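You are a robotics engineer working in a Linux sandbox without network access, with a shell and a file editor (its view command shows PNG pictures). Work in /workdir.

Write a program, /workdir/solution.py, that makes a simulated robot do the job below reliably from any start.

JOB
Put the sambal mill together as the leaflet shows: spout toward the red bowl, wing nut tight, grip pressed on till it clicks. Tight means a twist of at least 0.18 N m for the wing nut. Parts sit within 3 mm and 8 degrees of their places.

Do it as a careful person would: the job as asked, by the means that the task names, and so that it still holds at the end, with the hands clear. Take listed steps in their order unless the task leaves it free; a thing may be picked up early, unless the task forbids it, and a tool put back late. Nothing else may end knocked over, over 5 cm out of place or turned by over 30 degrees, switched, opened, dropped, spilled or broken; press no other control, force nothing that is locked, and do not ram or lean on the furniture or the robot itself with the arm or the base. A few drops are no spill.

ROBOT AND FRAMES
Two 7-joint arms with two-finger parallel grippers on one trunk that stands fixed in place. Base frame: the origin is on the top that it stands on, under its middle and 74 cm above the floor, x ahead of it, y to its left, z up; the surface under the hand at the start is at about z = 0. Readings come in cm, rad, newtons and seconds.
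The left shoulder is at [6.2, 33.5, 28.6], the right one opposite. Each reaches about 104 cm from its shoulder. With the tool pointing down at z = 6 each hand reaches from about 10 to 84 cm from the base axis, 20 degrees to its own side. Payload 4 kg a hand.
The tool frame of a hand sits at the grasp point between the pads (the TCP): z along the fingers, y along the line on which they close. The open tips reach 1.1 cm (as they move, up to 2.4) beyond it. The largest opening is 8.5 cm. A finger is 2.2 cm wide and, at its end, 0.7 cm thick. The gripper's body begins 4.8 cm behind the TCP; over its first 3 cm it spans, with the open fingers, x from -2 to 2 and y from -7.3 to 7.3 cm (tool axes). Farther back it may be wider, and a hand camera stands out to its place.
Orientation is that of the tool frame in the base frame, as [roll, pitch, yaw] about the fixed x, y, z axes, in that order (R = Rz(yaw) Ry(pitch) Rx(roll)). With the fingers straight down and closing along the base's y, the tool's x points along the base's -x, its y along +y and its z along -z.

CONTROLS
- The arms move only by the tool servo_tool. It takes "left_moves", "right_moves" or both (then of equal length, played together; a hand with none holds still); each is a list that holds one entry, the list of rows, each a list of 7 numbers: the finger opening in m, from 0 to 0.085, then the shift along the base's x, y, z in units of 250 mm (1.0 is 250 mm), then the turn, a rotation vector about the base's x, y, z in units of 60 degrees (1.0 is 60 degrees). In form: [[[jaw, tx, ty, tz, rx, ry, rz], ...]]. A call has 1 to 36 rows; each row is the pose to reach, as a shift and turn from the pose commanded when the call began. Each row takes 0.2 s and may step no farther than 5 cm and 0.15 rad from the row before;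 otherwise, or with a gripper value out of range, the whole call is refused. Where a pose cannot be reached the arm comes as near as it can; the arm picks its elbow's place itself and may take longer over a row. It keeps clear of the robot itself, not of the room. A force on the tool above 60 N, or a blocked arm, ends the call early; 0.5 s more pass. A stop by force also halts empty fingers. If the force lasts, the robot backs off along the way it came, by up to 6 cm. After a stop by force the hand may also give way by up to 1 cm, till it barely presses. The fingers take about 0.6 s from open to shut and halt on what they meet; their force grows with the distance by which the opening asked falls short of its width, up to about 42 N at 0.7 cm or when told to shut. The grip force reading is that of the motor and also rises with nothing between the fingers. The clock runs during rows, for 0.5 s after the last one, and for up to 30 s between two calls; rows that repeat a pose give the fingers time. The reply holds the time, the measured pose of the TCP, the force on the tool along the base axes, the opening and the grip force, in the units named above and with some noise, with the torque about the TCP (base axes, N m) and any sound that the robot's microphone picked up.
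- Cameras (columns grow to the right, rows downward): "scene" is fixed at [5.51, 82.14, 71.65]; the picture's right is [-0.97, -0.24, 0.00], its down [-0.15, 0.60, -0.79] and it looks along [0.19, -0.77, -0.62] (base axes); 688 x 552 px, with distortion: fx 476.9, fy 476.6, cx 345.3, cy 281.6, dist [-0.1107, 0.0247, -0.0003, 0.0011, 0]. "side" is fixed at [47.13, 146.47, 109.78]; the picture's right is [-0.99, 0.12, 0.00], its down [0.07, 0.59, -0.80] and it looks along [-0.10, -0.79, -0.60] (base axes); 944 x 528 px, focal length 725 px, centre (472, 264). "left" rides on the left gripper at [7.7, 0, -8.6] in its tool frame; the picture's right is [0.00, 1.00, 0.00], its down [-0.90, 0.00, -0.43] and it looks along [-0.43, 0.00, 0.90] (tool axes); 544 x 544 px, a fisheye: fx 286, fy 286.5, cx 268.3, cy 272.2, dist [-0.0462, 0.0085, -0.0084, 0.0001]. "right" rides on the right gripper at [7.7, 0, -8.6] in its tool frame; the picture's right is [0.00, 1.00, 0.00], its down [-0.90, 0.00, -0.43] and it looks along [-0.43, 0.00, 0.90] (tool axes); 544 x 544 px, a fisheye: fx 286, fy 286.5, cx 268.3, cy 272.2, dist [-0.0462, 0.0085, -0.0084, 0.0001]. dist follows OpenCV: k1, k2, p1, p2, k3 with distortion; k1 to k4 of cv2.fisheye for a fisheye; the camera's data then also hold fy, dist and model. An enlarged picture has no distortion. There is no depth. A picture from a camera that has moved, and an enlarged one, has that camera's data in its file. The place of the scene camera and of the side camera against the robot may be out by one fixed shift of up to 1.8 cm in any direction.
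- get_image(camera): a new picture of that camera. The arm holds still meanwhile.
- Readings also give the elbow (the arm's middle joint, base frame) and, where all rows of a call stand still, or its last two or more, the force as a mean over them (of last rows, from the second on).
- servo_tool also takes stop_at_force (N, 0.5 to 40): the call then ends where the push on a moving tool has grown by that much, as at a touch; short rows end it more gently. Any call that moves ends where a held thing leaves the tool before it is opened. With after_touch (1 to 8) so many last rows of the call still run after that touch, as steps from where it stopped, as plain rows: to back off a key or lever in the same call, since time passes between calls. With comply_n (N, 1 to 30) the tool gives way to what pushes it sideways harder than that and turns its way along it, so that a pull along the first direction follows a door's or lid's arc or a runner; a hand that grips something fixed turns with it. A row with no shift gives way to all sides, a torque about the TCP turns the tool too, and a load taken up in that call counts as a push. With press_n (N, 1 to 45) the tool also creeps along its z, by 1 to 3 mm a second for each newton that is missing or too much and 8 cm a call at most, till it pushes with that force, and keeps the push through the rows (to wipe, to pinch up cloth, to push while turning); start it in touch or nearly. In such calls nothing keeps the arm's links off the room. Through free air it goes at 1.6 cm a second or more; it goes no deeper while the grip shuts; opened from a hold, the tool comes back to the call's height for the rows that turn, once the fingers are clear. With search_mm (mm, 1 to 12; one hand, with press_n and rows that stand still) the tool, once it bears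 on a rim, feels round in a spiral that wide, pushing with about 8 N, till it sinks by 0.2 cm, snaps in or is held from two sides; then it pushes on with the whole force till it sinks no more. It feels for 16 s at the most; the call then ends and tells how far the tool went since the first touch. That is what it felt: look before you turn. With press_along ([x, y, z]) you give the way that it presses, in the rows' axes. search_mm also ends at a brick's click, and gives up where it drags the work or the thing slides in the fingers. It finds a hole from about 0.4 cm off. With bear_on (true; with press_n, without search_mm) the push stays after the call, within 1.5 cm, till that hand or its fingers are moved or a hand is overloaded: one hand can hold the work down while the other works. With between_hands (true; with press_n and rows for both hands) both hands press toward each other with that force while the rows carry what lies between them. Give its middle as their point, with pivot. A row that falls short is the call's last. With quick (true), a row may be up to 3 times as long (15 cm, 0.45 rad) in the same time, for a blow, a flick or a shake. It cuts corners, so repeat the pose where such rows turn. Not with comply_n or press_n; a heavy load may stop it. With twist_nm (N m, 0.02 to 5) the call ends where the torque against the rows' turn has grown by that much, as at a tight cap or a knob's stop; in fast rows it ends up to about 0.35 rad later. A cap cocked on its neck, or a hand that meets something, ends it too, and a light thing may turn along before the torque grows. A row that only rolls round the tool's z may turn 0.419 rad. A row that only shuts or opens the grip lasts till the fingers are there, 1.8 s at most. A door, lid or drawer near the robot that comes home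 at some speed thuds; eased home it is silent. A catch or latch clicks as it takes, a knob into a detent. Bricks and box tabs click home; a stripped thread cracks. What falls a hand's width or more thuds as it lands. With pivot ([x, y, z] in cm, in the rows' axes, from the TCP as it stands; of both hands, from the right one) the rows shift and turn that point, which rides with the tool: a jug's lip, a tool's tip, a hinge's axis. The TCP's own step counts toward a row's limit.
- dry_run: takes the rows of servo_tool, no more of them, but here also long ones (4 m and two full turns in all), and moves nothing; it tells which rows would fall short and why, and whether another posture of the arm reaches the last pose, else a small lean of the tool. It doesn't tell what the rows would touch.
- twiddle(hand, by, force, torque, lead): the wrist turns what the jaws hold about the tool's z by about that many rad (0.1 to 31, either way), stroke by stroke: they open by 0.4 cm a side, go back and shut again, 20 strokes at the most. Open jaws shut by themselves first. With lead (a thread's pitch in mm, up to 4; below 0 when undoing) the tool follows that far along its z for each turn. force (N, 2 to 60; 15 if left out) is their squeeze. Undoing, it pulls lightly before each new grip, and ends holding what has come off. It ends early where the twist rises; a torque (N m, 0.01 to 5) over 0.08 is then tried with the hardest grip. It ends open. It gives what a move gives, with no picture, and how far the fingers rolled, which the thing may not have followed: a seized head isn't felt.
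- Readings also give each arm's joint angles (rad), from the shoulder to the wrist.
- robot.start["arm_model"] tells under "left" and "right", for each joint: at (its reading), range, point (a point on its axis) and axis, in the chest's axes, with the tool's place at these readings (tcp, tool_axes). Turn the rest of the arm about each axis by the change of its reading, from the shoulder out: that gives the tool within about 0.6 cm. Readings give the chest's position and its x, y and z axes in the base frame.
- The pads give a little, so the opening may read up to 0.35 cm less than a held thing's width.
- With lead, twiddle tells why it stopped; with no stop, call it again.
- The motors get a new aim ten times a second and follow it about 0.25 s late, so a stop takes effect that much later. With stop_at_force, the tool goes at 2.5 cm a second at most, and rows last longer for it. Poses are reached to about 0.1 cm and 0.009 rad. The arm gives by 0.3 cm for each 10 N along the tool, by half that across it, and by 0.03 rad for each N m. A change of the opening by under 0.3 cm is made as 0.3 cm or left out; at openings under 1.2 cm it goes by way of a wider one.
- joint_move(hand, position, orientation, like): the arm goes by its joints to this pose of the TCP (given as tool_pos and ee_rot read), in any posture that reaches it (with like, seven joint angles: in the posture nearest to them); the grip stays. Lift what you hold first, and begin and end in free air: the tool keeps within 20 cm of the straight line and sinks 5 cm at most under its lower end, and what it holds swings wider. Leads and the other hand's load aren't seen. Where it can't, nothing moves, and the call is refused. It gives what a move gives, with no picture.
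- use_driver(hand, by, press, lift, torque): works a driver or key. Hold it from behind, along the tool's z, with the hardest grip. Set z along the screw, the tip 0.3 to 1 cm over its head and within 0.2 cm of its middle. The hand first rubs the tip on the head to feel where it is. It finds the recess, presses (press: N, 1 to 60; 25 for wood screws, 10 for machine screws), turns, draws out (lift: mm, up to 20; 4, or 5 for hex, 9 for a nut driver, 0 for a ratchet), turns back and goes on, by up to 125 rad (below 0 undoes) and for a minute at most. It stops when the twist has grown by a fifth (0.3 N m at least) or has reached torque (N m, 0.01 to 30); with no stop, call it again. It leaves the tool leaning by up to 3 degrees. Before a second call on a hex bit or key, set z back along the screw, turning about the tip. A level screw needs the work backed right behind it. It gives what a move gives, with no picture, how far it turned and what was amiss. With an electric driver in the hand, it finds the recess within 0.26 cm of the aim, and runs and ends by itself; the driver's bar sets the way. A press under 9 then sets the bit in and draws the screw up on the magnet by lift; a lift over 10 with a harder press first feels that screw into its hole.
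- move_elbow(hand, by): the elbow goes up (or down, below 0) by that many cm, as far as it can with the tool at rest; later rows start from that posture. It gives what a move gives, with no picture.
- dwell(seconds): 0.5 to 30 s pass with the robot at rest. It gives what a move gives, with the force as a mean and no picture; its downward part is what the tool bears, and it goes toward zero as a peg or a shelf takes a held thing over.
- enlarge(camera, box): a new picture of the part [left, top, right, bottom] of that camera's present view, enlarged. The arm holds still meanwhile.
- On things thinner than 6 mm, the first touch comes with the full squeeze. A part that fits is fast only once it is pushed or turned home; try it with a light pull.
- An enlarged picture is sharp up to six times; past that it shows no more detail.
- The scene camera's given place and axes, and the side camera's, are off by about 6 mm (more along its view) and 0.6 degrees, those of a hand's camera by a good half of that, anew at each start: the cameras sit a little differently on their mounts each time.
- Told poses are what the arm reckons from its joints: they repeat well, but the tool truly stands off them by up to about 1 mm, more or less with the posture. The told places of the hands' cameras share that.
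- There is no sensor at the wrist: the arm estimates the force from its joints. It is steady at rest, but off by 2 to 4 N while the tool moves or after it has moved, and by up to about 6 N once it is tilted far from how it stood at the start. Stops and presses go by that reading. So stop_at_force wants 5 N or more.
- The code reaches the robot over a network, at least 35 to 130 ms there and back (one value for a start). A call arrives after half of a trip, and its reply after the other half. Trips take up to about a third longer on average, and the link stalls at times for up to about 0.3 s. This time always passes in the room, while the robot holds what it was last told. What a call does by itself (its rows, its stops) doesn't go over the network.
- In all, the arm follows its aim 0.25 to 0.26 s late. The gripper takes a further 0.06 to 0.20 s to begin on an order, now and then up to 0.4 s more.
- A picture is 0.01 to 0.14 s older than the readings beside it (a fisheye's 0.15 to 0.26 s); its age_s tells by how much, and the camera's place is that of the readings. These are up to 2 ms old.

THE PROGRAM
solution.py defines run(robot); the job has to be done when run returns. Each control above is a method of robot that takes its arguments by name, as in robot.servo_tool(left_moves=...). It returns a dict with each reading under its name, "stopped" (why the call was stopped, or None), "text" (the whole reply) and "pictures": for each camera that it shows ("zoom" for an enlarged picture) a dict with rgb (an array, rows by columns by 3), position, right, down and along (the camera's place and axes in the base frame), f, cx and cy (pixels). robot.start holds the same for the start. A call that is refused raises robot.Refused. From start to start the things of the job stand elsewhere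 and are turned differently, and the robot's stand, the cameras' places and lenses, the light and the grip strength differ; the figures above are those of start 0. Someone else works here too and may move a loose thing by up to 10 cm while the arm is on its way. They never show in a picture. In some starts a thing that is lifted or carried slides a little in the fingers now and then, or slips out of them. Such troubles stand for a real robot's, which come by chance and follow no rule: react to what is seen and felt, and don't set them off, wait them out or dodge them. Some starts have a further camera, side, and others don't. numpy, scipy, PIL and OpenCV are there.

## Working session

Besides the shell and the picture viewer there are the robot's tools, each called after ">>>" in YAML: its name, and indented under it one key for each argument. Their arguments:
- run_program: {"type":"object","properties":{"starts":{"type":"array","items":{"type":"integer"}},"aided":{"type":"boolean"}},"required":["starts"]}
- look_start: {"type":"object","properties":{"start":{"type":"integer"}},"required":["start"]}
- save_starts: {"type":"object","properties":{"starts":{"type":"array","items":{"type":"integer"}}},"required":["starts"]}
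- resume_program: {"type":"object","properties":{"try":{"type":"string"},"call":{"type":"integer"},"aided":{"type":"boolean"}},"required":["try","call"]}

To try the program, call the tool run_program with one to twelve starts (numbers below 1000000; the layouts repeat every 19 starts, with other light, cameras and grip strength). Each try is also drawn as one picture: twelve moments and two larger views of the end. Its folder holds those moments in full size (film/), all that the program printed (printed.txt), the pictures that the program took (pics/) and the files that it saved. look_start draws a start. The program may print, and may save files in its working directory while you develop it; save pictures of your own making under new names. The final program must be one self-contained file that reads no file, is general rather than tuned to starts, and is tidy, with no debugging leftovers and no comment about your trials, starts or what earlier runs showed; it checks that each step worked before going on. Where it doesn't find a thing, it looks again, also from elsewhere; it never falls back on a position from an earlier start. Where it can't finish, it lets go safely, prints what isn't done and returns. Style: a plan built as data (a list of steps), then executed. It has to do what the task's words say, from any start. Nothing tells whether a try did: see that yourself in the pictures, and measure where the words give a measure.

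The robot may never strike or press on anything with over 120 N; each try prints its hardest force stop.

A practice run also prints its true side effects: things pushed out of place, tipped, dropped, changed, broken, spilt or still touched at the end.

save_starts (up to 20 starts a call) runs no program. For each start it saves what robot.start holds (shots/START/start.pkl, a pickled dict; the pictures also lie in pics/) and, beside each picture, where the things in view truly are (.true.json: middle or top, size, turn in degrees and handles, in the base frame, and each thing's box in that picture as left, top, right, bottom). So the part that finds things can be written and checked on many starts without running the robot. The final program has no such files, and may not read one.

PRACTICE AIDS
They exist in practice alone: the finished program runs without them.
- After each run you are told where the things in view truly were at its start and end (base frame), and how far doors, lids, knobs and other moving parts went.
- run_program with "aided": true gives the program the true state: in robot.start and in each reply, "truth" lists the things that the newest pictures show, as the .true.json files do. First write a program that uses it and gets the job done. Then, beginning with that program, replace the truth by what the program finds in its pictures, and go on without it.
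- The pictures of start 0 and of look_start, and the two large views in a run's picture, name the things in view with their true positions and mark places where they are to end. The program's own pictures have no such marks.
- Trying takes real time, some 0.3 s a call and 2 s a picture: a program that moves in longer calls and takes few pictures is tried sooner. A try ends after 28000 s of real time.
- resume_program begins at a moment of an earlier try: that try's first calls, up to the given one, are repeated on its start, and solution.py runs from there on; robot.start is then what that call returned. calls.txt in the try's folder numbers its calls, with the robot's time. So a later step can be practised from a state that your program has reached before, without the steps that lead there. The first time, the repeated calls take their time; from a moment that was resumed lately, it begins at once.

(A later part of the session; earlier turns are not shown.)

```bash
cd /workdir && cat src/80_cell.py src/85_moves.py
```

```text
# ---------------------------------------------------------------- the two hands and what they know

TABLE = wall(np.zeros(3), UP)
LENS_DOUBT = (0.3, 0.3, 0.3, 0.006, 0.006, 0.006)


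class Cell:
    """The robot's hands, and where everything round them is."""

    def __init__(self, robot):
        self.robot = robot
        readings = dict(robot.start)
        self.hands = [Hand(robot, side, readings) for side in ("left", "right")]
        self.hands[0].other, self.hands[1].other = self.hands[::-1]
        self.fixtures = list(TRUNK)
        self.places = {}
        self.mounted = [MILL]
        self.last_seen = {}
        self.searching = False    # whether things may stand on the table that are not among the places
        self.failed = []          # (hand, joints) from which a pick or a look came to nothing
        self.twist = 0.0          # what the wing nut has been found to bear

    def posts(self):
        """The feet of the spindle and of the crank's pin."""
        return [self.places[MILL][:3, 3]] + ([apply(self.places[CRANK], CRANK_PIN)] if CRANK in self.mounted else [])

    def on_post(self, place):
        """Whether a part at this place is on or over a post."""
        return bool(place[2, 3] > 4 and any(np.linalg.norm(place[:2, 3] - post[:2]) < 3 for post in self.posts()))

    def lose(self, part, place=None):
        self.last_seen[part] = self.places.pop(part, place)
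        self.mounted = [thing for thing in self.mounted if thing is not part]

    def shunned(self, hand, joints):
        """How near these postures are to those from which something came to nothing."""
        return sum(np.exp(-np.sum((joints - old) ** 2, axis=1)) for other, old in self.failed if other is hand)

    def obstacles(self, things, without=()):
        return [obstacle for thing in things if thing in self.places and thing not in without
                for obstacle in thing.obstacles(self.places[thing])]

    def surroundings(self, without=()):
        return self.fixtures + [padded(TABLE, 9.5)] * self.searching + self.obstacles(self.places, without)

    def screens(self, thing):
        """The shapes that may hide the thing's edges."""
        found = [(other.shape, pose) for other, pose in self.places.items() if other is not thing
                 and (thing not in self.places or np.linalg.norm(pose[:2, 3] - self.places[thing][:2, 3]) < 16)]
        return found + [(hand.part.shape, hand.load) for hand in self.hands if hand.part not in (None, thing)]

    def travel(self, hand, joints):
        """Take a hand through free air to a posture."""
        if np.abs(joints - hand.joints).max() < 0.01:
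            return
        obstacles = [TABLE] + self.surroundings() + hand.other.arm.obstacles(hand.other.joints)
        refused = []
        for attempt, extra in enumerate((0, 120, 120, 300) + (120, 300) * 4):
            if attempt > 3 + len(refused):
                break
            for posture in find_route(hand.arm, hand.joints, joints, hand.carried, obstacles, extra, refused):
                try:
                    hand.swing(posture)
                except Trouble:
                    refused.append((hand.joints, posture))
                    break
                if hand.stopped:
                    raise Trouble(f"the {hand.side} arm was stopped: {hand.stopped}")
                if posture is joints:
                    return
        raise NoWay(f"the {hand.side} arm has no free way")

    def park(self, hand):
        """Take a hand high up and to its own side."""
        side = np.sign(hand.arm.shoulder[1])
        tools = np.array([[frame(hand.arm.shoulder, side * turn * DEG) @ pointing_down((out, 0, 14), 0)]
                          for turn in (25, 0, 50, 75, -15, 100) for out in (32, 24)])
        joints, merit = rate_moves(hand.arm, tools, hand.carried, [TABLE], [padded(o, 4) for o in self.surroundings()])
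        if not merit.any():
            raise NoWay(f"the {hand.side} arm has no room to wait in")
        self.travel(hand, joints[np.argmax((merit > 0) * (merit + 3 - np.arange(len(merit)) * 0.15))])

    def make_room(self, hand):
        """Get the other hand out of this one's way."""
        try:
            self.park(hand.other)
        except NoWay:
            self.park(hand)
            self.park(hand.other)

    def take_view(self, hand, tools, merits, avoid=()):
        """Go to the best of some viewpoints that can be reached."""
        obstacles = self.surroundings() + hand.other.arm.obstacles(hand.other.joints) + list(avoid)
        order = np.argsort(-merits)
        for first in range(0, len(order), 60):
            some = order[first:first + 60]
            joints, merit = rate_moves(hand.arm, tools[some, None], hand.carried, [padded(TABLE, 4)],
                                       [padded(obstacle, 2) for obstacle in obstacles])
            effort = np.linalg.norm((joints - hand.joints) * JOINT_WEIGHTS, axis=1)
            for k in np.argsort(0.3 * effort + 4 * self.shunned(hand, joints) - merit - merits[some] - 99 * (merit > 0))[:4]:
                if merit[k] > 0:
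                    try:
                        self.travel(hand, joints[k])
                    except NoWay:
                        continue
                    hand.call("dwell", seconds=0.5)
                    return
        raise NoWay(f"the {hand.side} camera finds no place to look from")

    def calibrate(self, hand):
        """Find where the camera truly sits on the hand, from three views of the mill; give the whole views."""
        mill, close, wide = self.places[MILL], [], []
        towards = np.arctan2(*(mill[1::-1, 3] - hand.arm.shoulder[1::-1]))
        for turn, elevation in ((-100, 50), (0, 75), (100, 50)):
            turns = np.array([0, 15, -15, 30, -30, 50, -50])
            tools = viewpoints(apply(mill, (0, 0, 9)), towards + (turn + turns) * DEG,
                               (elevation, elevation + 12), (27, 34), [0])
            self.take_view(hand, tools, -0.1 * np.arange(len(tools)))
            close.append(hand.look(apply(mill, MILL.outline())))
            wide.append(hand.look())
        mill = search(MILL.shape, mill, close, 2.0, np.arange(-6, 7, 3) * DEG)[0]
        for slack in (1.2, 0.6, 0.3):
            fit = refine(MILL.shape, mill, close, slack=slack, camera_doubt=LENS_DOUBT)
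            mill, hand.lens.fix = fit.pose, hand.lens.fix @ fit.fixes[0]
        if fit.support < 0.55:
            hand.lens.fix = np.eye(4)
            raise Trouble("the mill base does not look as it should")
        self.places[MILL] = mill
        return wide

    def free_hands(self, target):
        return sorted((hand for hand in self.hands if not hand.part), key=lambda hand: np.linalg.norm(hand.arm.shoulder - target))

    def shares_seen(self, points, tools, blockers):
        """For each tool pose, the share of the points that its camera would show."""
        blockers = np.vstack([blockers] + [carry(place, thing.balls()) for thing, place in self.places.items()
                                           if thing.bulk and np.linalg.norm(place[:2, 3] - points.mean(axis=0)[:2]) > 5])
        cameras = tools @ MOUNT
        rays = unit(points - cameras[:, None, :3, 3]) @ cameras[:, :3, :3]
        clear = [in_sight(camera[:3, 3], points, blockers) for camera in cameras]
        return np.mean((rays[..., 2] > 0.7) & (rays[..., 1] < 0.15) & clear, axis=1)

    def camera_over(self, points, anew=False):
        """A hand whose camera looks down on the points, moved there if need be; None if there is no such place."""
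        points, target = points[::1 + len(points) // 150], points.mean(axis=0)
        for hand in [] if anew else self.free_hands(target):
            ray = (hand.pose @ MOUNT)[:3, 3] - target
            if np.linalg.norm(ray) < min(55, 1.35 * ray[2]) and self.shares_seen(points, hand.pose[None], hand.blockers) > 0.97:
                return hand
        tools = viewpoints(target, AROUND[::2], (85, 65, 50), (40, 50), [0])
        return self.aim_camera(points, tools, -(tools @ MOUNT)[:, 2, 2])

    def another_view(self, points, views):
        """The views, and an enlarged picture of the points from a side that they do not show yet."""
        target = points.mean(axis=0)
        tools = viewpoints(target, AROUND, (38, 50, 70), (26, 34), [0])
        alike = unit((tools @ MOUNT)[:, :3, 3] - target) @ unit(np.array([view.eye for view in views]) - target).T
        hand = self.aim_camera(points, tools, -5 * np.maximum(alike.max(axis=1), 0.5))
        return views + ([hand.look(points)] if hand else [])

    def aim_camera(self, points, tools, merits):
        """Take a free hand to a tool pose of high merit that shows the points well; give that hand, or None."""
        for hand in self.free_hands(points.mean(axis=0)):
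            try:
                self.make_room(hand)
                seen = self.shares_seen(points, tools, np.vstack([hand.blockers[:-len(TRUNK_BALLS) - 9], TRUNK_BALLS]))
                self.take_view(hand, tools, 8 * seen + merits)
                return hand
            except NoWay:
                continue
        return None


# ---------------------------------------------------------------- picking parts up and putting them down

BACK_OFF = 9.0
SPARE, LOOSE = 1.5, 0.8       # how much wider than the part the jaws open, to take it and to leave it
TOUCH = 7.0                   # the force that counts as meeting something


@dataclass
class Transfer:
    """A way to take a part from where it is to a goal."""
    hand: Hand
    hold: Hold
    start: np.ndarray     # the joints just short of the part


def backed(tools, distance):
    return tools @ frame((0, 0, -distance))


def rate_puts(cell, hand, part, hold, goals, rise, onto, swing=0.0):
    """Judge coming down on each goal from rise above, turning by swing there, and backing off."""
    tools = goals @ hold.tool
    path = [shifted(tools, rise * UP), shifted(tools, rise / 2 * UP), tools, backed(tools, BACK_OFF)]
    path += [goals @ frame(yaw=turn) @ hold.tool for turn in np.linspace(0, swing, 1 + int(np.ceil(abs(swing) / 0.7)))[1:]]
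    return rate_moves(hand.arm, np.stack(path, 1), hand_balls(hold.width + LOOSE), [TABLE] + cell.obstacles(onto, [part]),
                      cell.surroundings([part] + onto) + [hand.other.arm.column])


def can_put(cell, hand, goals, rise, swing):
    """Whether the held part can be put on the mill at one of the goals."""
    hold = Hold(inverse(hand.held), hand.span, 0)
    return rate_puts(cell, hand, hand.part, hold, goals, rise, cell.mounted, swing)[1].any()


def plan_transfer(cell, part, choices, goals, rise, onto, swing=0.0):
    """The best hand and hold to take the part to one of the goals, or None."""
    place = cell.places[part]
    under = [PEG_BOARD] * (part in (SPACER, WASHER)) + cell.mounted * cell.on_post(place)
    best = (0.0, None)
    for hand, width in itertools.product(cell.hands, sorted({hold.width for hold in choices})):
        some = [hold for hold in choices if hold.width == width]
        tools = place @ np.array([hold.tool for hold in some])
        picks = np.stack([backed(tools, BACK_OFF), backed(tools, BACK_OFF / 2), tools, shifted(tools, BACK_OFF * UP)], 1)
        starts, merit = rate_moves(hand.arm, picks, hand_balls(width + SPARE), [TABLE] + cell.obstacles(under, [part]),
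                                   cell.surroundings([part] + under) + [hand.other.arm.column])
        merit = (merit > 0) * (merit + 6 - [hold.cost for hold in some] - 1.5 * np.minimum(cell.shunned(hand, starts), 2))
        for k in np.argsort(-merit):
            if merit[k] <= 0 or merit[k] + 3 <= best[0] + 0.15:
                break
            end = rate_puts(cell, hand, part, some[k], goals, rise, onto, swing)[1].max(initial=0)
            if end > 0 and merit[k] + end > best[0]:
                best = (merit[k] + end, Transfer(hand, some[k], starts[k]))
    return best[1]


def sight(cell, hand, part):
    """Measure where a loose part stands, and make sure that it is still there."""
    place, screens = cell.places[part], cell.screens(part)
    can_turn = bool(part.period or place[2, 2] < 0.99)
    view = hand.look(np.vstack([apply(shifted(place, by), part.outline()) for by in ((1, 1, 0), (-1, -1, 0))]))
    fit = refine(part.shape, place, [view], (1, 1, 0.03, 0, 0, 0.2 * can_turn), 0.6, screens)
    if fit.support < 0.5:
        cell.lose(part)
        raise Trouble(f"the {part.name} is no longer where it was")
    cell.places[part] = shifted(fit.pose, (place[2, 3] - fit.pose[2, 3]) * UP)


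def grasp(cell, part, transfer):
    """Close in on the part, looking again on the way, and shut the fingers on it."""
    hand, hold = transfer.hand, transfer.hold
    cell.make_room(hand)
    hand.set_jaw(hold.width + SPARE)
    cell.failed.append((hand, transfer.start))
    cell.travel(hand, transfer.start)
    hand.call("dwell", seconds=0.5)
    for back in (5.5, 2.5, 0.0):
        sight(cell, hand, part)
        hand.go(backed(cell.places[part] @ hold.tool, back), 0.4, stop_at_force=TOUCH + 2)
    sight(cell, hand, part)
    hand.set_jaw(hold.width - 1.0)
    hand.part, hand.held, hand.span, hand.doubtful = part, inverse(hand.pose) @ cell.places.pop(part), hold.width, False
    hand.check_grip()
    cell.failed.pop()
    return hand


def pick_up(cell, part, transfer):
    lift(cell, grasp(cell, part, transfer))
    return transfer.hand


def lift(cell, hand):
    """Raise the held part off the table, or off the post that it is on."""
    threaded = cell.on_post(hand.load)
    rise = SPINDLE_TOP + 3 - hand.load[2, 3] if threaded else BACK_OFF
    if threaded:
        done = hand.shift(max(rise, 0) * UP, 0.4, stop_at_force=20)
    else:
        done = hand.shift(2.0 * UP, 0.5) and hand.shift((rise - 2.0) * UP, 2.0)
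    hand.check_grip()
    if not done:
        raise Trouble(f"the {hand.part.name} did not come up: {hand.stopped}")


def lower(hand, height, pace=0.2):
    """Lower the held part to a height or until it meets something; give the height that it has then."""
    hand.shift((height - hand.load[2, 3]) * UP, pace, stop_at_force=TOUCH)
    hand.check_grip()
    return hand.load[2, 3]


def let_go(cell, hand, place):
    """Open the fingers and back away from the part, which stays at place."""
    part, hand.part = hand.part, None
    cell.places[part] = place
    hand.set_jaw(hand.span + LOOSE)
    back_away(hand)


def back_away(hand):
    hand.shift(-BACK_OFF * hand.pose[:3, 2], 1.5)


def hover(cell, hand, goals, rise, onto, swing=0.0):
    """Carry the held part to rise above the best of the goals; give that goal."""
    joints, merit = rate_puts(cell, hand, hand.part, Hold(inverse(hand.held), hand.span, 0), goals, rise, onto, swing)
    if not merit.any():
        raise Trouble(f"the {hand.part.name} cannot be put there as it is held")
    cell.travel(hand, joints[merit.argmax()])
    hand.check_grip()
    return goals[merit.argmax()]


def free_spots(cell, part, near, rests):
    """Poses for the part, resting in the given ways, on clear and easily reached places of the table."""
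    spots = FLOOR_PLAN[::8, ::8][table_round(cell.places[MILL], 12)[::8, ::8]]
    reach = np.array([np.linalg.norm(spots[:, :2] - hand.arm.shoulder[:2], axis=1) for hand in cell.hands])
    spots = spots[(reach.min(axis=0) > 14) & np.any((reach > 31) & (reach < 58), axis=0)]
    room = np.min([obstacle(spots + z * UP) for obstacle in cell.surroundings([part]) for z in (1, 8)], axis=0)
    room -= max(np.linalg.norm(apply(rest, part.outline())[:, :2], axis=1).max() for rest in rests)
    order = np.argsort(np.linalg.norm(spots - near, axis=1) - 8 * np.minimum(room, 8))
    return np.reshape([frame(spots[k], yaw) @ rest for k in order[room[order] > 2][:6] for yaw in AROUND[::2] for rest in rests],
                      (-1, 4, 4))


def ways_to_rest(part, pose):
    """Groups of ways to leave a part on the table, the best first: upright, about to fall upright, on its side, as it is."""
    tilt = tilt_of(pose) / DEG
    groups = [[shifted(part.resting(*tip), gap * UP) for tip in sorted({(turn, 0), (-turn, 0), (0, turn), (0, -turn)})]
              for turn, gap in ((0, 0), (0, 0.9), (20, 0.3), (31, 0.3), (35, 0.3), (38, 0.3), (20, 0.9), (31, 0.9), (38, 0.9))
              if turn < max(tilt - 40, 1)]
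    sideways = [(way * pitch, roll) for pitch, roll in part.falls for way in (1, -1) if pitch < 180]
    return groups + [[part.resting(*tip) for tip in group] for group in (sideways, part.falls) if tilt > 45]


def set_down(cell, hand, goals):
    """Put the held part on the table, at one of the goals."""
    part, goal = hand.part, hover(cell, hand, goals, 5.0, [])
    lower(hand, goal[2, 3] + 2.5, 0.5)
    if lower(hand, goal[2, 3] - 0.45, 0.12) > goal[2, 3] + 2.4:
        raise Trouble(f"the {part.name} met something above the table")
    let_go(cell, hand, goal)
    if hand.doubtful or tilt_of(goal) > 0.1 or goal[2, 3] > 0.1:
        cell.lose(part)


def put_aside(cell, hand):
    """Put the held part down wherever that can be done."""
    cell.make_room(hand)
    hold = Hold(inverse(hand.held), hand.span, 0)
    for rests in ways_to_rest(hand.part, frame(pitch=np.pi)):
        spots = free_spots(cell, hand.part, hand.load[:3, 3], rests)
        if rate_puts(cell, hand, hand.part, hold, spots, 5.0, [])[1].any():
            return set_down(cell, hand, spots)
    raise Trouble(f"there is no place to put the {hand.part.name} down")


def stage(cell, part):
    """Move a part to where it is easier to take; one that has fallen over is set upright, or nearer to that."""
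    place = cell.places[part]
    fallen = bool(tilt_of(place) > 45 * DEG)
    choices = [*part.holds, *part.spare_holds, *level_holds(part, place) * fallen]
    for rests in ways_to_rest(part, place):
        spots = free_spots(cell, part, place[:3, 3], rests)
        transfer = plan_transfer(cell, part, choices, spots, 5.0, [])
        if transfer:
            hand = pick_up(cell, part, transfer)
            hand.doubtful = fallen
            return set_down(cell, hand, spots)
    cell.lose(part)
    raise Trouble(f"neither hand can get at the {part.name}")


def take(cell, part, goals, rise, swing=0.0):
    """Get the part into a hand so that it can be put at one of the goals, by way of the table if need be."""
    for hand in cell.hands:
        if hand.part is part:
            if not hand.doubtful and can_put(cell, hand, goals, rise, swing):
                return hand
            put_aside(cell, hand)
    for _ in range(5):
        find(cell, part)
        transfer = plan_transfer(cell, part, part.holds, goals, rise, cell.mounted, swing)
        if transfer:
            return pick_up(cell, part, transfer)
        stage(cell, part)
    raise Trouble(f"the {part.name} cannot be taken in a way that suits the mill")
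```

```bash
cd /workdir && cat src/90_steps.py src/95_plan.py
```

```text
# ---------------------------------------------------------------- putting parts on the mill

HOVER = 3.0
BOSS_TOP = 8.05
DOWN = [0, 0, -1]


@dataclass
class Seat:
    """Where a part belongs."""
    part: Part
    place: np.ndarray            # in the frame of the base
    base: Thing = MILL           # any other than the mill is free to turn on the spindle
    post: Thing = MILL           # what it slides onto
    top: float = SPINDLE_TOP     # the post's height in its own frame
    swing: float = 0.0           # how far it may have to be turned on the post; it then goes on at any angle
    drop: float = 0.0            # how far above its place the fingers have to leave it


def post_watcher(cell, hand, goal, top, swing):
    """Bring the other hand's camera to where it sees the held part and the post from the side."""
    mouth = np.r_[goal[:2, 3], top]
    focus = np.vstack([along(mouth - 1.2 * UP, mouth, 16)] + ([apply(hand.load, hand.part.outline())] if hand.part else []))
    tools = viewpoints(mouth + UP, AROUND, (18, 32), (28, 38, 50), (-12, -25))
    eyes = (tools @ MOUNT)[:, :3, 3]
    blockers = np.vstack([hand.arm.balls(hand.joints, hand.width), TRUNK_BALLS])
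    seen = np.array([in_sight(eye, focus, blockers).mean() for eye in eyes])
    across = np.cross(*(unit((eye - mouth) * (1, 1, 0)) for eye in (eyes, (hand.pose @ MOUNT)[:3, 3])))
    merits = 5 * seen * np.linalg.norm(across, axis=1) - np.linalg.norm(eyes - mouth, axis=1) / 25
    seated = [goal @ frame(yaw=turn) @ inverse(hand.held) for turn in {0, swing / 2, swing} if hand.part]
    needed = [obstacle for tool in seated for back in (0, BACK_OFF)
              for obstacle in hand.arm.obstacles(hand.arm.joints(backed(tool, back)))]
    hand.other.set_jaw(OPEN)
    cell.take_view(hand.other, tools, merits, needed)


def both_views(hand, points):
    return [one.look(points) for one in (hand, hand.other)]


def measure(cell, hand, seat, mouth, slid=False):
    """Measure with both cameras how the part sits in the fingers, against the post in the same pictures."""
    part, guess = hand.part, hand.load
    views = both_views(hand, np.vstack([apply(guess, part.outline()), mouth + 1.5 * np.vstack([np.eye(3), -np.eye(3)])]))
    screens = [(thing.shape, cell.places[thing]) for thing in cell.mounted]

    def fitted(guess, slack):
        doubt = slack * np.array([1, 1, 1, 0.15, 0.15, 0.15 * bool(part.period)])
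        return refine(part.shape, guess, views, doubt, slack, screens, (0.08, 0.08, 0.08, 0, 0, 0),
                      (seat.post.shape, cell.places[seat.post]))

    fit = fitted(guess, 0.35)
    if slid or fit.support < SURE:
        pads, home = hand.pose[:3, [0, 2, 1]].T, apply(hand.pose, fingertip(hand.span) * UP - UP)
        widest, reach, steps, tried = (24, 1.2, 8, 1) if fit.support > SURE else (72, 2.6, 13, 3)
        found = [search(part.shape, nudged(frame(home), np.r_[0, 0, 0, turn * DEG * pads[2]]) @ shifted(guess, -home),
                        views, reach, steps=steps, screens=screens, plane=pads) for turn in range(-widest, widest + 1, 6)]
        fits = [fitted(pose, 0.5) for pose, _ in sorted(found, key=lambda one: one[1])[-tried:]]
        fit = max(fit, *fits, key=lambda fit: fit.support)
    if fit.support < SURE:
        fit = max(fit, fitted(fitted(fit.pose, 1.2).pose, 0.35), key=lambda fit: fit.support)
    if fit.support < SURE:
        hand.doubtful = True
        raise Trouble(f"the {part.name} is not to be seen where the fingers should hold it")
    hand.held = inverse(hand.pose) @ fit.pose


def follow_base(cell, hand, seat, goal):
    """Measure how the seat's base stands turned on the spindle; give the goal turned with it."""
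    base, place = seat.base, cell.places[seat.base]
    if base is MILL:
        return goal
    views, screens = both_views(hand, apply(place, base.outline()[-32:] * 1.15)), cell.screens(base)
    guess = search(base.shape, place, views, 0.2, np.arange(-30, 30, 2) * DEG, 2, screens)[0]
    fit = refine(base.shape, guess, views, (0.1, 0.1, 0.1, 0, 0, 0.1), 0.3, screens, (0.08, 0.08, 0.08, 0, 0, 0))
    cell.places[base] = place @ frame(yaw=wrap(yaw_of(fit.pose) - yaw_of(place), base.period))
    return cell.places[base] @ inverse(place) @ goal


def line_up(cell, hand, seat, goal, height):
    """Bring the held part over its post, just above a height."""
    def rise_to(gap):
        hand.go(shifted(goal, (height + gap - goal[2, 3]) * UP) @ inverse(hand.held), 0.5, stop_at_force=TOUCH + 5)

    rise_to(0.8)
    measure(cell, hand, seat, np.r_[goal[:2, 3], height])
    rise_to(0.35)


def present(cell, seat):
    """Fetch the part and hold it just above its post; give the hand and the part's goal."""
    turns = AROUND if seat.swing else seat.part.turns()
    goals = np.array([cell.places[seat.base] @ seat.place @ frame(seat.drop * UP, turn) for turn in turns])
    top = cell.places[seat.post][2, 3] + seat.top
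    rise = top + HOVER - goals[0, 2, 3]
    hand = take(cell, seat.part, goals, rise, seat.swing)
    goal = shifted(hover(cell, hand, goals, rise, cell.mounted, seat.swing), -seat.drop * UP)
    post_watcher(cell, hand, goal, top, seat.swing)
    goal = follow_base(cell, hand, seat, goal)
    as_taken = hand.load
    measure(cell, hand, seat, np.r_[goal[:2, 3], top], slid=True)
    if np.any(np.abs(difference(as_taken, hand.load)) > (0.5,) * 3 + (0.1,) * 3):
        if not can_put(cell, hand, shifted(goal, seat.drop * UP)[None], rise, seat.swing):
            hand.doubtful = True
            raise Trouble(f"the {seat.part.name} has slid too far in the fingers")
    line_up(cell, hand, seat, goal, top)
    return hand, goal


def press_rows(hand, steps, force, **options):
    """Run rows that shift and turn the held part while it is pressed down; give how far it sank."""
    before = hand.load[2, 3]
    hand.play(steps, press_n=force, press_along=DOWN, **options)
    hand.check_grip()
    return before - hand.load[2, 3]


def feel_in(hand):
    """Feel round for the hole with a part that is caught on an edge; tell whether it sank."""
    return press_rows(hand, np.zeros((2, 6)), 7.0, search_mm=2.5) > 0.4


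def twist_in(hand, turns, sink):
    """Press the held part down and turn it by small steps until it has sunk by so much; tell whether it did."""
    before = hand.load[2, 3]
    for turn in turns:
        pivot = [float(v) for v in hand.load[:3, 3] - hand.pose[:3, 3]]
        press_rows(hand, np.arange(1, 4)[:, None] * (0, 0, 0, 0, 0, turn / 3), 5.0, pivot=pivot)
        if hand.load[2, 3] < before - sink:
            return True
    return False


def work_loose(hand, seat, goal):
    """Try to get a part past whatever has stopped it above its seat; tell whether it sank."""
    height = hand.load[2, 3]
    if seat.swing and abs(height - BOSS_TOP) < 0.3:
        return twist_in(hand, [seat.swing / 14] * 14, 0.35)
    if seat.swing and height < BOSS_TOP:
        return twist_in(hand, np.array([-3, -3, -3, 9, 3]) * DEG, 0.2)
    return feel_in(hand)


def is_seated(place, goal, drop=0.0):
    off = place[:3, 3] - goal[:3, 3]
    return np.hypot(*off[:2]) < 0.4 and -0.35 < off[2] < 0.25 + drop and tilt_of(place) < (8 + 15 * drop) * DEG


def slide_on(cell, seat):
    """Slide a part down its post to its seat."""
    find(cell, seat.part)
    if seat.part in cell.places and is_home(cell, seat, cell.places[seat.part], seat.drop):
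        return cell.mounted.append(seat.part)
    hand, goal = present(cell, seat)
    for _ in range(8):
        lower(hand, goal[2, 3] + (seat.drop or -0.2))
        if not is_seated(hand.load, goal, seat.drop) and work_loose(hand, seat, goal):
            continue
        measure(cell, hand, seat, hand.load[:3, 3])
        if not seat.part.period:
            goal = frame(goal[:3, 3], yaw_of(hand.load))
        if is_seated(hand.load, goal, seat.drop):
            return leave(cell, hand, seat, goal)
        height = hand.load[2, 3]
        hand.shift(0.8 * UP, 0.3)
        goal = follow_base(cell, hand, seat, goal)
        line_up(cell, hand, seat, goal, height)
    raise Trouble(f"the {seat.part.name} does not go down to its seat")


def is_home(cell, seat, place, drop):
    """Whether a part that is left at this place is on its seat, or within drop above it."""
    goal = cell.places[seat.base] @ seat.place
    return is_seated(place, goal, drop + 0.15) and (seat.part is not PAN or abs(wrap(yaw_of(place) - yaw_of(goal))) < 6 * DEG)


def inspect(cell, hand, seat, drop):
    """Check with both cameras, if need be from several places, that the part is on its seat or within drop above it."""
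    part, guess = seat.part, cell.places[seat.part]
    goal, screens = cell.places[seat.base] @ seat.place, cell.screens(part)
    for watcher in (None, hand, hand.other, hand):
        if watcher:
            cell.failed.append((watcher.other, watcher.other.joints))
            post_watcher(cell, watcher, goal, goal[2, 3] + part.outline()[:, 2].max(), 0.0)
        views = both_views(hand, apply(guess, part.outline() * 1.2))
        start = search(part.shape, guess, views, 0.2, np.arange(-45, 46, 5) * DEG, 2, screens)[0] if part is NUT else guess
        fit = refine(part.shape, start, views, (0.3, 0.3, 0.5, 0.05, 0.05, 0.1 * bool(part.period)), 0.6, screens)
        if fit.support > 0.42 and is_home(cell, seat, fit.pose, drop):
            turn = wrap(yaw_of(fit.pose) - yaw_of(goal), part.period or 2 * np.pi)
            cell.places[part] = goal @ frame(np.clip(fit.pose[2, 3] - goal[2, 3], 0, drop) * UP, turn)
            return
        if fit.support > SURE:
            cell.places[part] = fit.pose
            raise Trouble(f"the {part.name} is not on its seat")
    if part not in cell.mounted:
        cell.lose(part)
    raise Trouble(f"the {part.name} is not to be seen on its seat")


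def leave(cell, hand, seat, goal):
    let_go(cell, hand, goal)
    inspect(cell, hand, seat, seat.drop)
    cell.mounted.append(seat.part)


# ---------------------------------------------------------------- the wing nut and the grip

THREAD_START, PITCH = 20.3, 0.125
TIGHT = 0.18 + 0.07           # N m, with an allowance for the error of the arm's reading
SNUG = 0.3                    # the rise in that reading at which a stroke ends


def stroke(hand, share, rows, **options):
    """Turn the held nut by a share of half a turn, following its thread; give the share that it went."""
    before = yaw_of(hand.pose)
    hand.play(np.arange(1, rows + 1)[:, None] * (0, 0, -PITCH / 2, 0, 0, -np.pi) * share / rows, **options)
    return (wrap(before - yaw_of(hand.pose) - np.pi / 2) + np.pi / 2) / np.pi


def regrip(cell, hand):
    """Open the fingers, turn back by half a turn, square up with the spindle, and take the nut again."""
    hand.set_jaw(5.5)
    hand.play(np.arange(1, 23)[:, None] * (0, 0, 0, 0, 0, np.pi / 22))
    square = pointing_down(np.r_[cell.places[MILL][:2, 3], hand.aim[2]], yaw_of(hand.pose))
    if np.any(np.abs(difference(hand.pose, square)) > (0.12, 0.12, 1, 0.012, 0.012, 1)):
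        hand.aim = np.r_[hand.pose[:2, 3], hand.aim[2]]
        place = frame(np.r_[square[:2, 3], hand.load[2, 3]], yaw_of(hand.load))
        hand.go(square)
        hand.held = inverse(square) @ place
    hand.set_jaw(hand.span - 1.0)
    hand.check_grip()


def start_nut(cell, seat):
    """Turn the nut onto the thread until a light pull no longer lifts it."""
    hand, _ = present(cell, seat)
    if tilt_of(hand.held) < 175 * DEG or np.hypot(*inverse(hand.held)[:2, 3]) > 0.4:
        hand.doubtful = True
        raise Trouble("the wing nut sits askew in the fingers")
    for _ in range(3):
        if lower(hand, THREAD_START - 0.3, 0.1) > THREAD_START + 0.25:
            feel_in(hand)
        stroke(hand, 1, 22, press_n=4.0, press_along=DOWN)
        height = hand.load[2, 3]
        hand.shift(0.5 * UP, 0.1, stop_at_force=TOUCH)
        if hand.load[2, 3] < height + 0.25:
            cell.mounted.append(NUT)
            return regrip(cell, hand)
        stroke(hand, -1, 22)
    raise Trouble("the wing nut does not take the thread")


def twist(hand):
    """The mean torque about the vertical, with the arm at rest."""
    return np.mean([hand.call("dwell", seconds=0.5)[f"{hand.side}_moment"][2] for _ in range(6)])


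def run_down(cell, hand, seat):
    """Turn the nut by half turns; wherever it resists, turn it a little further and measure the twist that it bears."""
    left = 1.0
    for _ in range(45):
        if left < 0.1:
            regrip(cell, hand)
            left += 1
        far = hand.load[2, 3] > seat.place[2, 3] + 0.3
        left -= stroke(hand, left, int(np.ceil(min(left, 1) * (12 if far else 36))), twist_nm=SNUG)
        if hand.stopped:
            left -= stroke(hand, 0.08, 10)
            loaded = twist(hand)
            hand.set_jaw(hand.span + SPARE)
            cell.twist = loaded - twist(hand)
            if cell.twist > TIGHT:
                return print(f"The wing nut bears a twist of {cell.twist:.2f} N m.")
            hand.set_jaw(hand.span - 1.0)
    raise Trouble("the wing nut does not get tight")


def tighten_nut(cell, seat):
    """Run the nut down until it is tight, and check that it is on the washer."""
    hand = next((hand for hand in cell.hands if hand.part is NUT), None)
    if cell.twist < TIGHT:
        if not hand:
            transfer = plan_transfer(cell, NUT, NUT.holds, cell.places[NUT][None], HOVER, cell.mounted, seat.swing)
            if not transfer:
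                raise Trouble("neither hand can turn the wing nut")
            hand = grasp(cell, NUT, transfer)
        run_down(cell, hand, seat)
        let_go(cell, hand, hand.load)
    inspect(cell, hand or cell.hands[0], seat, 0.0)


def press_grip(cell, seat):
    """Press on the top of the grip with the shut fingertips until it snaps home."""
    top = cell.places[GRIP] @ frame(GRIP.outline()[:, 2].max() * UP)
    pushes = [hold for lean in (0, 18, -18, 32, -32)
              for hold in holds((0, 0, 0), 0.0, ALL_ROUND, lean, aside=1.1 * np.sign(lean), cost=abs(lean) / 20)]
    tools = top @ np.array([push.tool for push in pushes])
    paths = np.stack([shifted(tools, height * UP) for height in (5, 2, -1)], 1)
    rated = [rate_moves(hand.arm, paths, hand_balls(0.0), [TABLE], cell.surroundings([GRIP]) + [hand.other.arm.column])
             for hand in cell.hands]
    merits = np.array([(merit > 0) * (merit + 2 - [push.cost for push in pushes]) for _, merit in rated])
    if not merits.any():
        raise Trouble("neither hand can press on the grip")
    side, best = np.unravel_index(merits.argmax(), merits.shape)
    hand = cell.hands[side]
    cell.make_room(hand)
    hand.set_jaw(0.0)
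    cell.travel(hand, rated[side][0][best])
    hand.go(shifted(tools[best], UP), 1.0, stop_at_force=TOUCH + 2)
    hand.shift(-2.0 * UP, 0.2, stop_at_force=TOUCH)
    for force in (15, 21, 27, 33, 40):
        hand.play(np.zeros((5, 6)), press_n=force, press_along=DOWN)
        snapped = any("snap" in sound or "click" in sound for sound in hand.sounds + hand.other.sounds)
        if snapped:
            break
    hand.shift(6 * UP, 1.0)
    hand.set_jaw(OPEN)
    post_watcher(cell, hand, top, top[2, 3] - 3, 0.0)
    inspect(cell, hand, seat, 0.0)
    if not snapped:
        raise Trouble("the grip did not click")
# ---------------------------------------------------------------- the job

@dataclass
class Step:
    what: str
    action: object
    seat: Seat = None


NUT_SEAT = Seat(NUT, frame(19.46 * UP), swing=-205 * DEG)
GRIP_SEAT = Seat(GRIP, frame(CRANK_PIN + UP), base=CRANK, post=CRANK, top=3.0, drop=0.8)
PLAN = [
    Step("mill and parts found", survey),
    Step("pan on the boss, spout toward the bowl", slide_on, Seat(PAN, frame(5.5 * UP, 90 * DEG))),
    Step("lower burr on the boss", slide_on, Seat(LOWER_BURR, frame(5.86 * UP), swing=70 * DEG)),
    Step("brass spacer in the lower burr", slide_on, Seat(SPACER, frame(8.56 * UP), drop=0.8)),
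    Step("upper burr on the spacer", slide_on, Seat(UPPER_BURR, frame(9.16 * UP, 90 * DEG))),
    Step("hopper on the upper burr", slide_on, Seat(HOPPER, frame(10.76 * UP))),
    Step("crank on the upper burr's hexagon", slide_on, Seat(CRANK, frame(7.8 * UP, 180 * DEG), base=UPPER_BURR)),
    Step("nylon washer on the crank", slide_on, Seat(WASHER, frame(18.56 * UP))),
    Step("wing nut started on the thread", start_nut, NUT_SEAT),
    Step("wing nut tight", tighten_nut, NUT_SEAT),
    Step("grip on the crank's pin", slide_on, GRIP_SEAT),
    Step("grip pressed home", press_grip, GRIP_SEAT),
]
TRIES = 12


def recover(cell):
    """Get both hands into free air after a step went wrong."""
    for hand in cell.hands:
        if hand.part in cell.mounted:
            let_go(cell, hand, hand.load)
        elif hand.gripping:
            if hand.load[2, 3] < 5 or cell.on_post(hand.load):
                lift(cell, hand)
        else:
            if hand.part:
                cell.lose(hand.part, hand.load)
                hand.part = None
                hand.set_jaw(hand.span + LOOSE)
            if hand.pose[2, 3] < 12:
                back_away(hand)


def clear_hands(cell):
    """Put down whatever is still held, and take the hands away."""
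    for hand in sorted(cell.hands, key=lambda hand: hand.part is None):
        try:
            recover(cell)
            if hand.part:
                put_aside(cell, hand)
            cell.park(hand)
        except Trouble as trouble:
            print(f"Clearing the {hand.side} hand: {trouble}")


def run(robot):
    cell = Cell(robot)
    number, failures, troubled = 0, [0] * len(PLAN), False
    while number < len(PLAN) and failures[number] < TRIES:
        step = PLAN[number]
        try:
            if troubled:
                recover(cell)
            step.action(cell, step.seat)
            number, troubled = number + 1, False
            cell.failed.clear()
        except Trouble as trouble:
            print(f"{step.what}: {trouble}")
            failures[number], troubled = failures[number] + 1, True
            cell.failed += [(hand, hand.joints) for hand in cell.hands]
            number = min([number] + [k for k, earlier in enumerate(PLAN) if earlier.seat and earlier.seat.part not in cell.mounted])
    clear_hands(cell)
    print("Not done: " + "; ".join(step.what for step in PLAN[number:]) if number < len(PLAN) else "The mill is assembled.")
```

```bash
cd /workdir && cat dev/mk.sh dev/h_log.py dev/x_slip.py dev/rep.py; cat dev/common.py | head -60; ls runs/027_start11/pics | tail -30 | tr '\n' ' '; grep -n "" runs/027_start11/log.txt | sed -n '/\[35[0-9] /,/\[38[0-9] /p' | head -40
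```

```text
#!/bin/bash
cd /workdir; cat src/*.py dev/common.py dev/hook.py "$@" > solution.py; python -c "import ast;ast.parse(open('solution.py').read())"
_match=match
def match(thing,rests,reach,views,screens,plane=np.eye(3)):
    f=_match(thing,rests,reach,views,screens,plane); DEV.setdefault('m',[]).append((thing,f,views)); return f
_identify=identify
def identify(c,wanted,patch,fallen):
    DEV['m']=[]; old=dict(c.places); t0=time.process_time(); _identify(c,wanted,patch,fallen)
    new=[t for t in c.places if c.places[t] is not old.get(t)]; out=[]
    for t in new:
        tt=DEV['T'].get({'chilli tub':'sealed chilli tub','shallot tub':'sealed shallot tub','red bowl':'sambal bowl'}.get(t.name,t.name)); p=c.places[t]
        if tt and tt['tilt']<5:
            tp=true_pose(tt); e=np.linalg.norm((p-tp)[:3,3]); ey=abs(wrap(yaw_of(p)-yaw_of(tp)-(t in TUBS)*np.pi/2,t.period))/DEG if t.period>2 else 0
            out.append(f'{t.name} err {e:.2f},{ey:.0f}'+' BAD'*bool(e>.5 or ey>6))
        else: out.append(f'{t.name} {p[:3,3]} tilt {tilt_of(p)/DEG:.0f} {tt and (tt["centre"],tt["tilt"])}')
    log(' IDENT',wanted.name,patch.mean(axis=0)[:2].round(0),len(patch),'|',*[f'{t.name.split()[0][:5]}{f.support*100:.0f}' for t,f,_ in DEV['m']],'|',*out,f'{time.process_time()-t0:.0f}s')
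    if DEV['m']:
        t,f,v=max([m for m in DEV['m'] if m[0] in new] or DEV['m'],key=lambda m:m[1].support); dump('ident_'+t.name.split()[-1],v,[(t.shape,f.pose)])
wrap_steps()
_run=run
def run(robot):
    try: _run(Spy(robot))
    except SystemExit: pass
    finally:
        import resource; log('RSS MB',resource.getrusage(0).ru_maxrss//1024)
# dev: injected slips in the whole job
import builtins, resource
SL=dict(rng=None,count={},armed=False,P=(.6,.08))
def truth_now(c,part):
    c.robot.get_image(camera='scene'); t=DEV['T'].get(part.name); m=inverse(c.places[MILL])
    return t['tilt'],t['foot_top_z'][0],np.round(apply(m,np.array(t['centre']))[:2]).astype(int).tolist()
def drop(c,h):
    rng=SL['rng']; part=h.part; at=apply(inverse(c.places[MILL]),h.load[:3,3]).round().astype(int).tolist(); SL['armed']=False
    step=np.r_[rng.normal(0,.7,2),.3,rng.normal(0,.04,3)]
    rows=[[h.jaw/100 if k<2 else (h.span+.7)/100,*map(float,np.r_[step[:3]/25,step[3:]/(60*DEG)]*k)] for k in range(1,5)]
    h.jaw=h.span+.7; h.call('servo_tool',**{h.side+'_moves':[rows]}); h.note_aim(None); h.call('dwell',seconds=2); h.sounds.clear()
    t=truth_now(c,part); print('*',part.name.split()[0 if 'burr' in part.name else -1],at,t); log('** FELL',part.name,at,t)
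    if t[1]<-10: raise SystemExit
    raise Trouble('slip')
_lift=lift
def lift(c,h):
    _lift(c,h)
    if SL['rng'] is None: SL['rng']=np.random.default_rng(int(abs(c.places[MILL][0,3])*1e4))
    n=SL['count'].get(h.part,0); SL['count'][h.part]=n+1; SL['armed']=False
    if SL['rng'].random()<SL['P'][n>0] and not c.on_post(h.load):
        if SL['rng'].random()<.3: drop(c,h)
        SL['armed']=True
_travel=Cell.travel
def travel(c,h,joints):
    if h.part and SL['armed']:
        SL['armed']=False
        route=find_route(h.arm,h.joints,joints,h.carried,[TABLE]+c.surroundings()+h.other.arm.obstacles(h.other.joints))
        u=SL['rng'].uniform(0,len(route))*.95; ok=bool(route)
        try:
            for j in route[:int(u)]: h.swing(j)
            if ok: h.swing(h.joints+(route[int(u)]-h.joints)*(u%1))
        except Trouble: ok=False
        if ok: drop(c,h)
    _travel(c,h,joints)
Cell.travel=travel
_set_down=set_down
def set_down(c,h,goals):
    p=h.part; _set_down(c,h,goals); g=c.places.get(p,c.last_seen.get(p))
    if h.doubtful: t=truth_now(c,p); log('** SET',p.name,round(tilt_of(g)/DEG),g[:3,3],t); print('  set',round(tilt_of(g)/DEG),'->',t[0])
def print(*a,**k):
    s=' '.join(map(str,a))
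    if not (s.startswith('[') and 'thud' in s or s.endswith(': slip')): builtins.print(s.split(': ',1)[-1][:70] if ': ' in s and not s.startswith('Not') else s[:70],**k)
import sys,glob,re
for d in sorted(glob.glob(f'/workdir/runs/{sys.argv[1]}_*'),key=lambda s:int(s.split('start')[1])):
    n=int(d.split('start')[1]); L=open(d+'/log.txt').read().split('\n')
    print(f'-- {n} (layout {n%19})',[l.split('cpu')[-1] for l in L if l.startswith('==')][-1:])
    for l in L:
        if re.search('TROUBLE|BAD|REFUSED|heard: (?!snap)|tilt [1-9]',l) or ('TRUTH moved' in l and len(sys.argv)>2): print('   ',l.strip()[:190])
import pickle, time
np.set_printoptions(precision=2,suppress=True,linewidth=170)
def true_pose(t):
    y=t['yaw']*DEG; c=np.array([*t['centre'][:2],t['foot_top_z'][0]]); d=np.array([np.cos(y),np.sin(y),0])
    if t['name']=='spouted pan': return frame(c+1.73*d,y+np.pi)
    if t['name']=='crank': return frame(c-4.8*d,y)
    return frame(c,y)
def fill_from_truth(cell,T):
    b=T['sambal bowl']; yaw=(b['yaw']-180)*DEG
    mill=frame((*b['centre'][:2],0),yaw)@frame((0,-11.5,0)); cell.places[MILL]=mill; cell.places[BOWL]=frame((*b['centre'][:2],0))
    for p in PARTS:
        if p.name in T: cell.places[p]=true_pose(T[p.name])
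    if SPACER in cell.places and WASHER in cell.places:
        a,b=cell.places[SPACER][:3,3],cell.places[WASHER][:3,3]; cell.places[PEG_BOARD]=frame((a+b)/2*(1,1,0),np.arctan2(*(b-a)[1::-1]))
    cell.fixtures+=[wall(apply(mill,(45.,0,0)),-mill[:3,0]),wall(apply(mill,(0,-80.,0)),mill[:3,1])]+[box(mill@frame((16,y,0)),(-11,-8,0),(11,8,8)) for y in(50,-50)]
    t=T['leaflet'] if 'leaflet' in T else None
    if not t: cell.fixtures+=room_round(mill,find_leaflet([h.view(cell.robot.start['pictures'][h.side]) for h in cell.hands],mill)); return
    t=t; s=np.array(t['size']); lf=frame(t['centre'],t['yaw']*DEG)
    cell.fixtures+=[box(lf,(-21,-9.65+k*4,-13.3),(21,9.65,-13.3+min(26.5,(k+1)*8))) for k in range(4)]
955_zoom.json 955_zoom.png 960_zoom.json 960_zoom.png 961_zoom.json 961_zoom.png 964_zoom.json 964_zoom.png 965_zoom.json 965_zoom.png 971_zoom.json 971_zoom.png 973_zoom.json 973_zoom.png 975_zoom.json 975_zoom.png 977_zoom.json 977_zoom.png 986_zoom.json 986_zoom.png 987_zoom.json 987_zoom.png 989_zoom.json 989_zoom.png 990_zoom.json 990_zoom.png 996_zoom.json 996_zoom.png 997_zoom.json 997_zoom.png 340:[350 797s] l joint  [  5.09 -13.12  26.2 ] z=18.17 F [-0.9  0.2 -5.6] 
341:[351 798s] l joint  [  8.72 -12.13  27.1 ] z=19.07 F [-0.3 -2.8 -2.9] 
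342:[353 802s] l dwell  [  7.36 -11.8   28.29] z=20.43 F [1.1 1.6 0. ] Mz 
343:** FELL upper burr [-15, -10, 19] (103, -2.5, [-21, -4])
344:  TROUBLE slip
345:[355 804s] l servo  [  7.36 -11.8   28.3 ]  F [ 1.1  1.6 -0.1] Mz 0.14
346:== upper burr on the spacer rss 732 cpu 154
347:[356 808s] l joint  [41.13 30.75 44.87]  F [ 0.6  0.4 -1.4] Mz -0.02 w
348:[357 810s] l joint  [34.98 46.56 42.58]  F [ 1.6 -0.1  0.9] Mz 0.04 w 
349:[358 817s] r joint  [ 15.01 -22.12  36.71]  F [ 1.2 -0.5  0. ] Mz 0.0 
350:[361 820s] l joint  [35.   46.51 42.59]  F [ 1.8 -0.1  0.9] Mz 0.0 w 3
351:[362 823s] r joint  [  9.22 -17.42  37.32]  F [ 0.  -0.6 -0.1] Mz -0.0
352: IDENT upper burr [ 2. -6.] 123 | upper31 upper52 hoppe51 | 5s
353:[365 831s] l joint  [35.   46.51 42.59]  F [ 1.8 -0.1  0.9] Mz 0.02 w 
354:[366 833s] r joint  [ 15.79 -23.03  36.66]  F [ 0.3 -0.4  0.5] Mz 0.03
355:[369 837s] l joint  [35.   46.51 42.59]  F [ 1.7 -0.1  1. ] Mz 0.0 w 3
356:[370 847s] r joint  [  2.58 -11.34  24.28]  F [ 0.9 -1.   0.1] Mz 0.06
357:[373 856s] r joint  [ 35.01 -46.54  42.56]  F [ 0.7 -2.  -0.2] Mz 0.09
358:[374 861s] l joint  [ 0.52 45.6  32.55]  F [-1.3  0.4  0. ] Mz -0.05 w
359: IDENT upper burr [-11.  26.] 154 | upper20 upper39 hoppe28 | 3s
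360:[377 868s] l joint  [35.07 46.52 42.58]  F [-2.2  2.   0.3] Mz -0.12 w
361:[378 873s] r joint  [  9.52 -11.91  28.65]  F [ 1.4 -1.6  0.4] Mz -0.0
362:[379 876s] r joint  [-10.61 -16.56  29.73]  F [ 0.4 -0.5  1.6] Mz -0.1
363: IDENT upper burr [-11. -17.] 51 | upper13 upper33 hoppe11 | 3s
364:[382 883s] r joint  [ 12.65 -12.7   28.7 ]  F [ 0.4 -1.1 -0.5] Mz 0.0 
```

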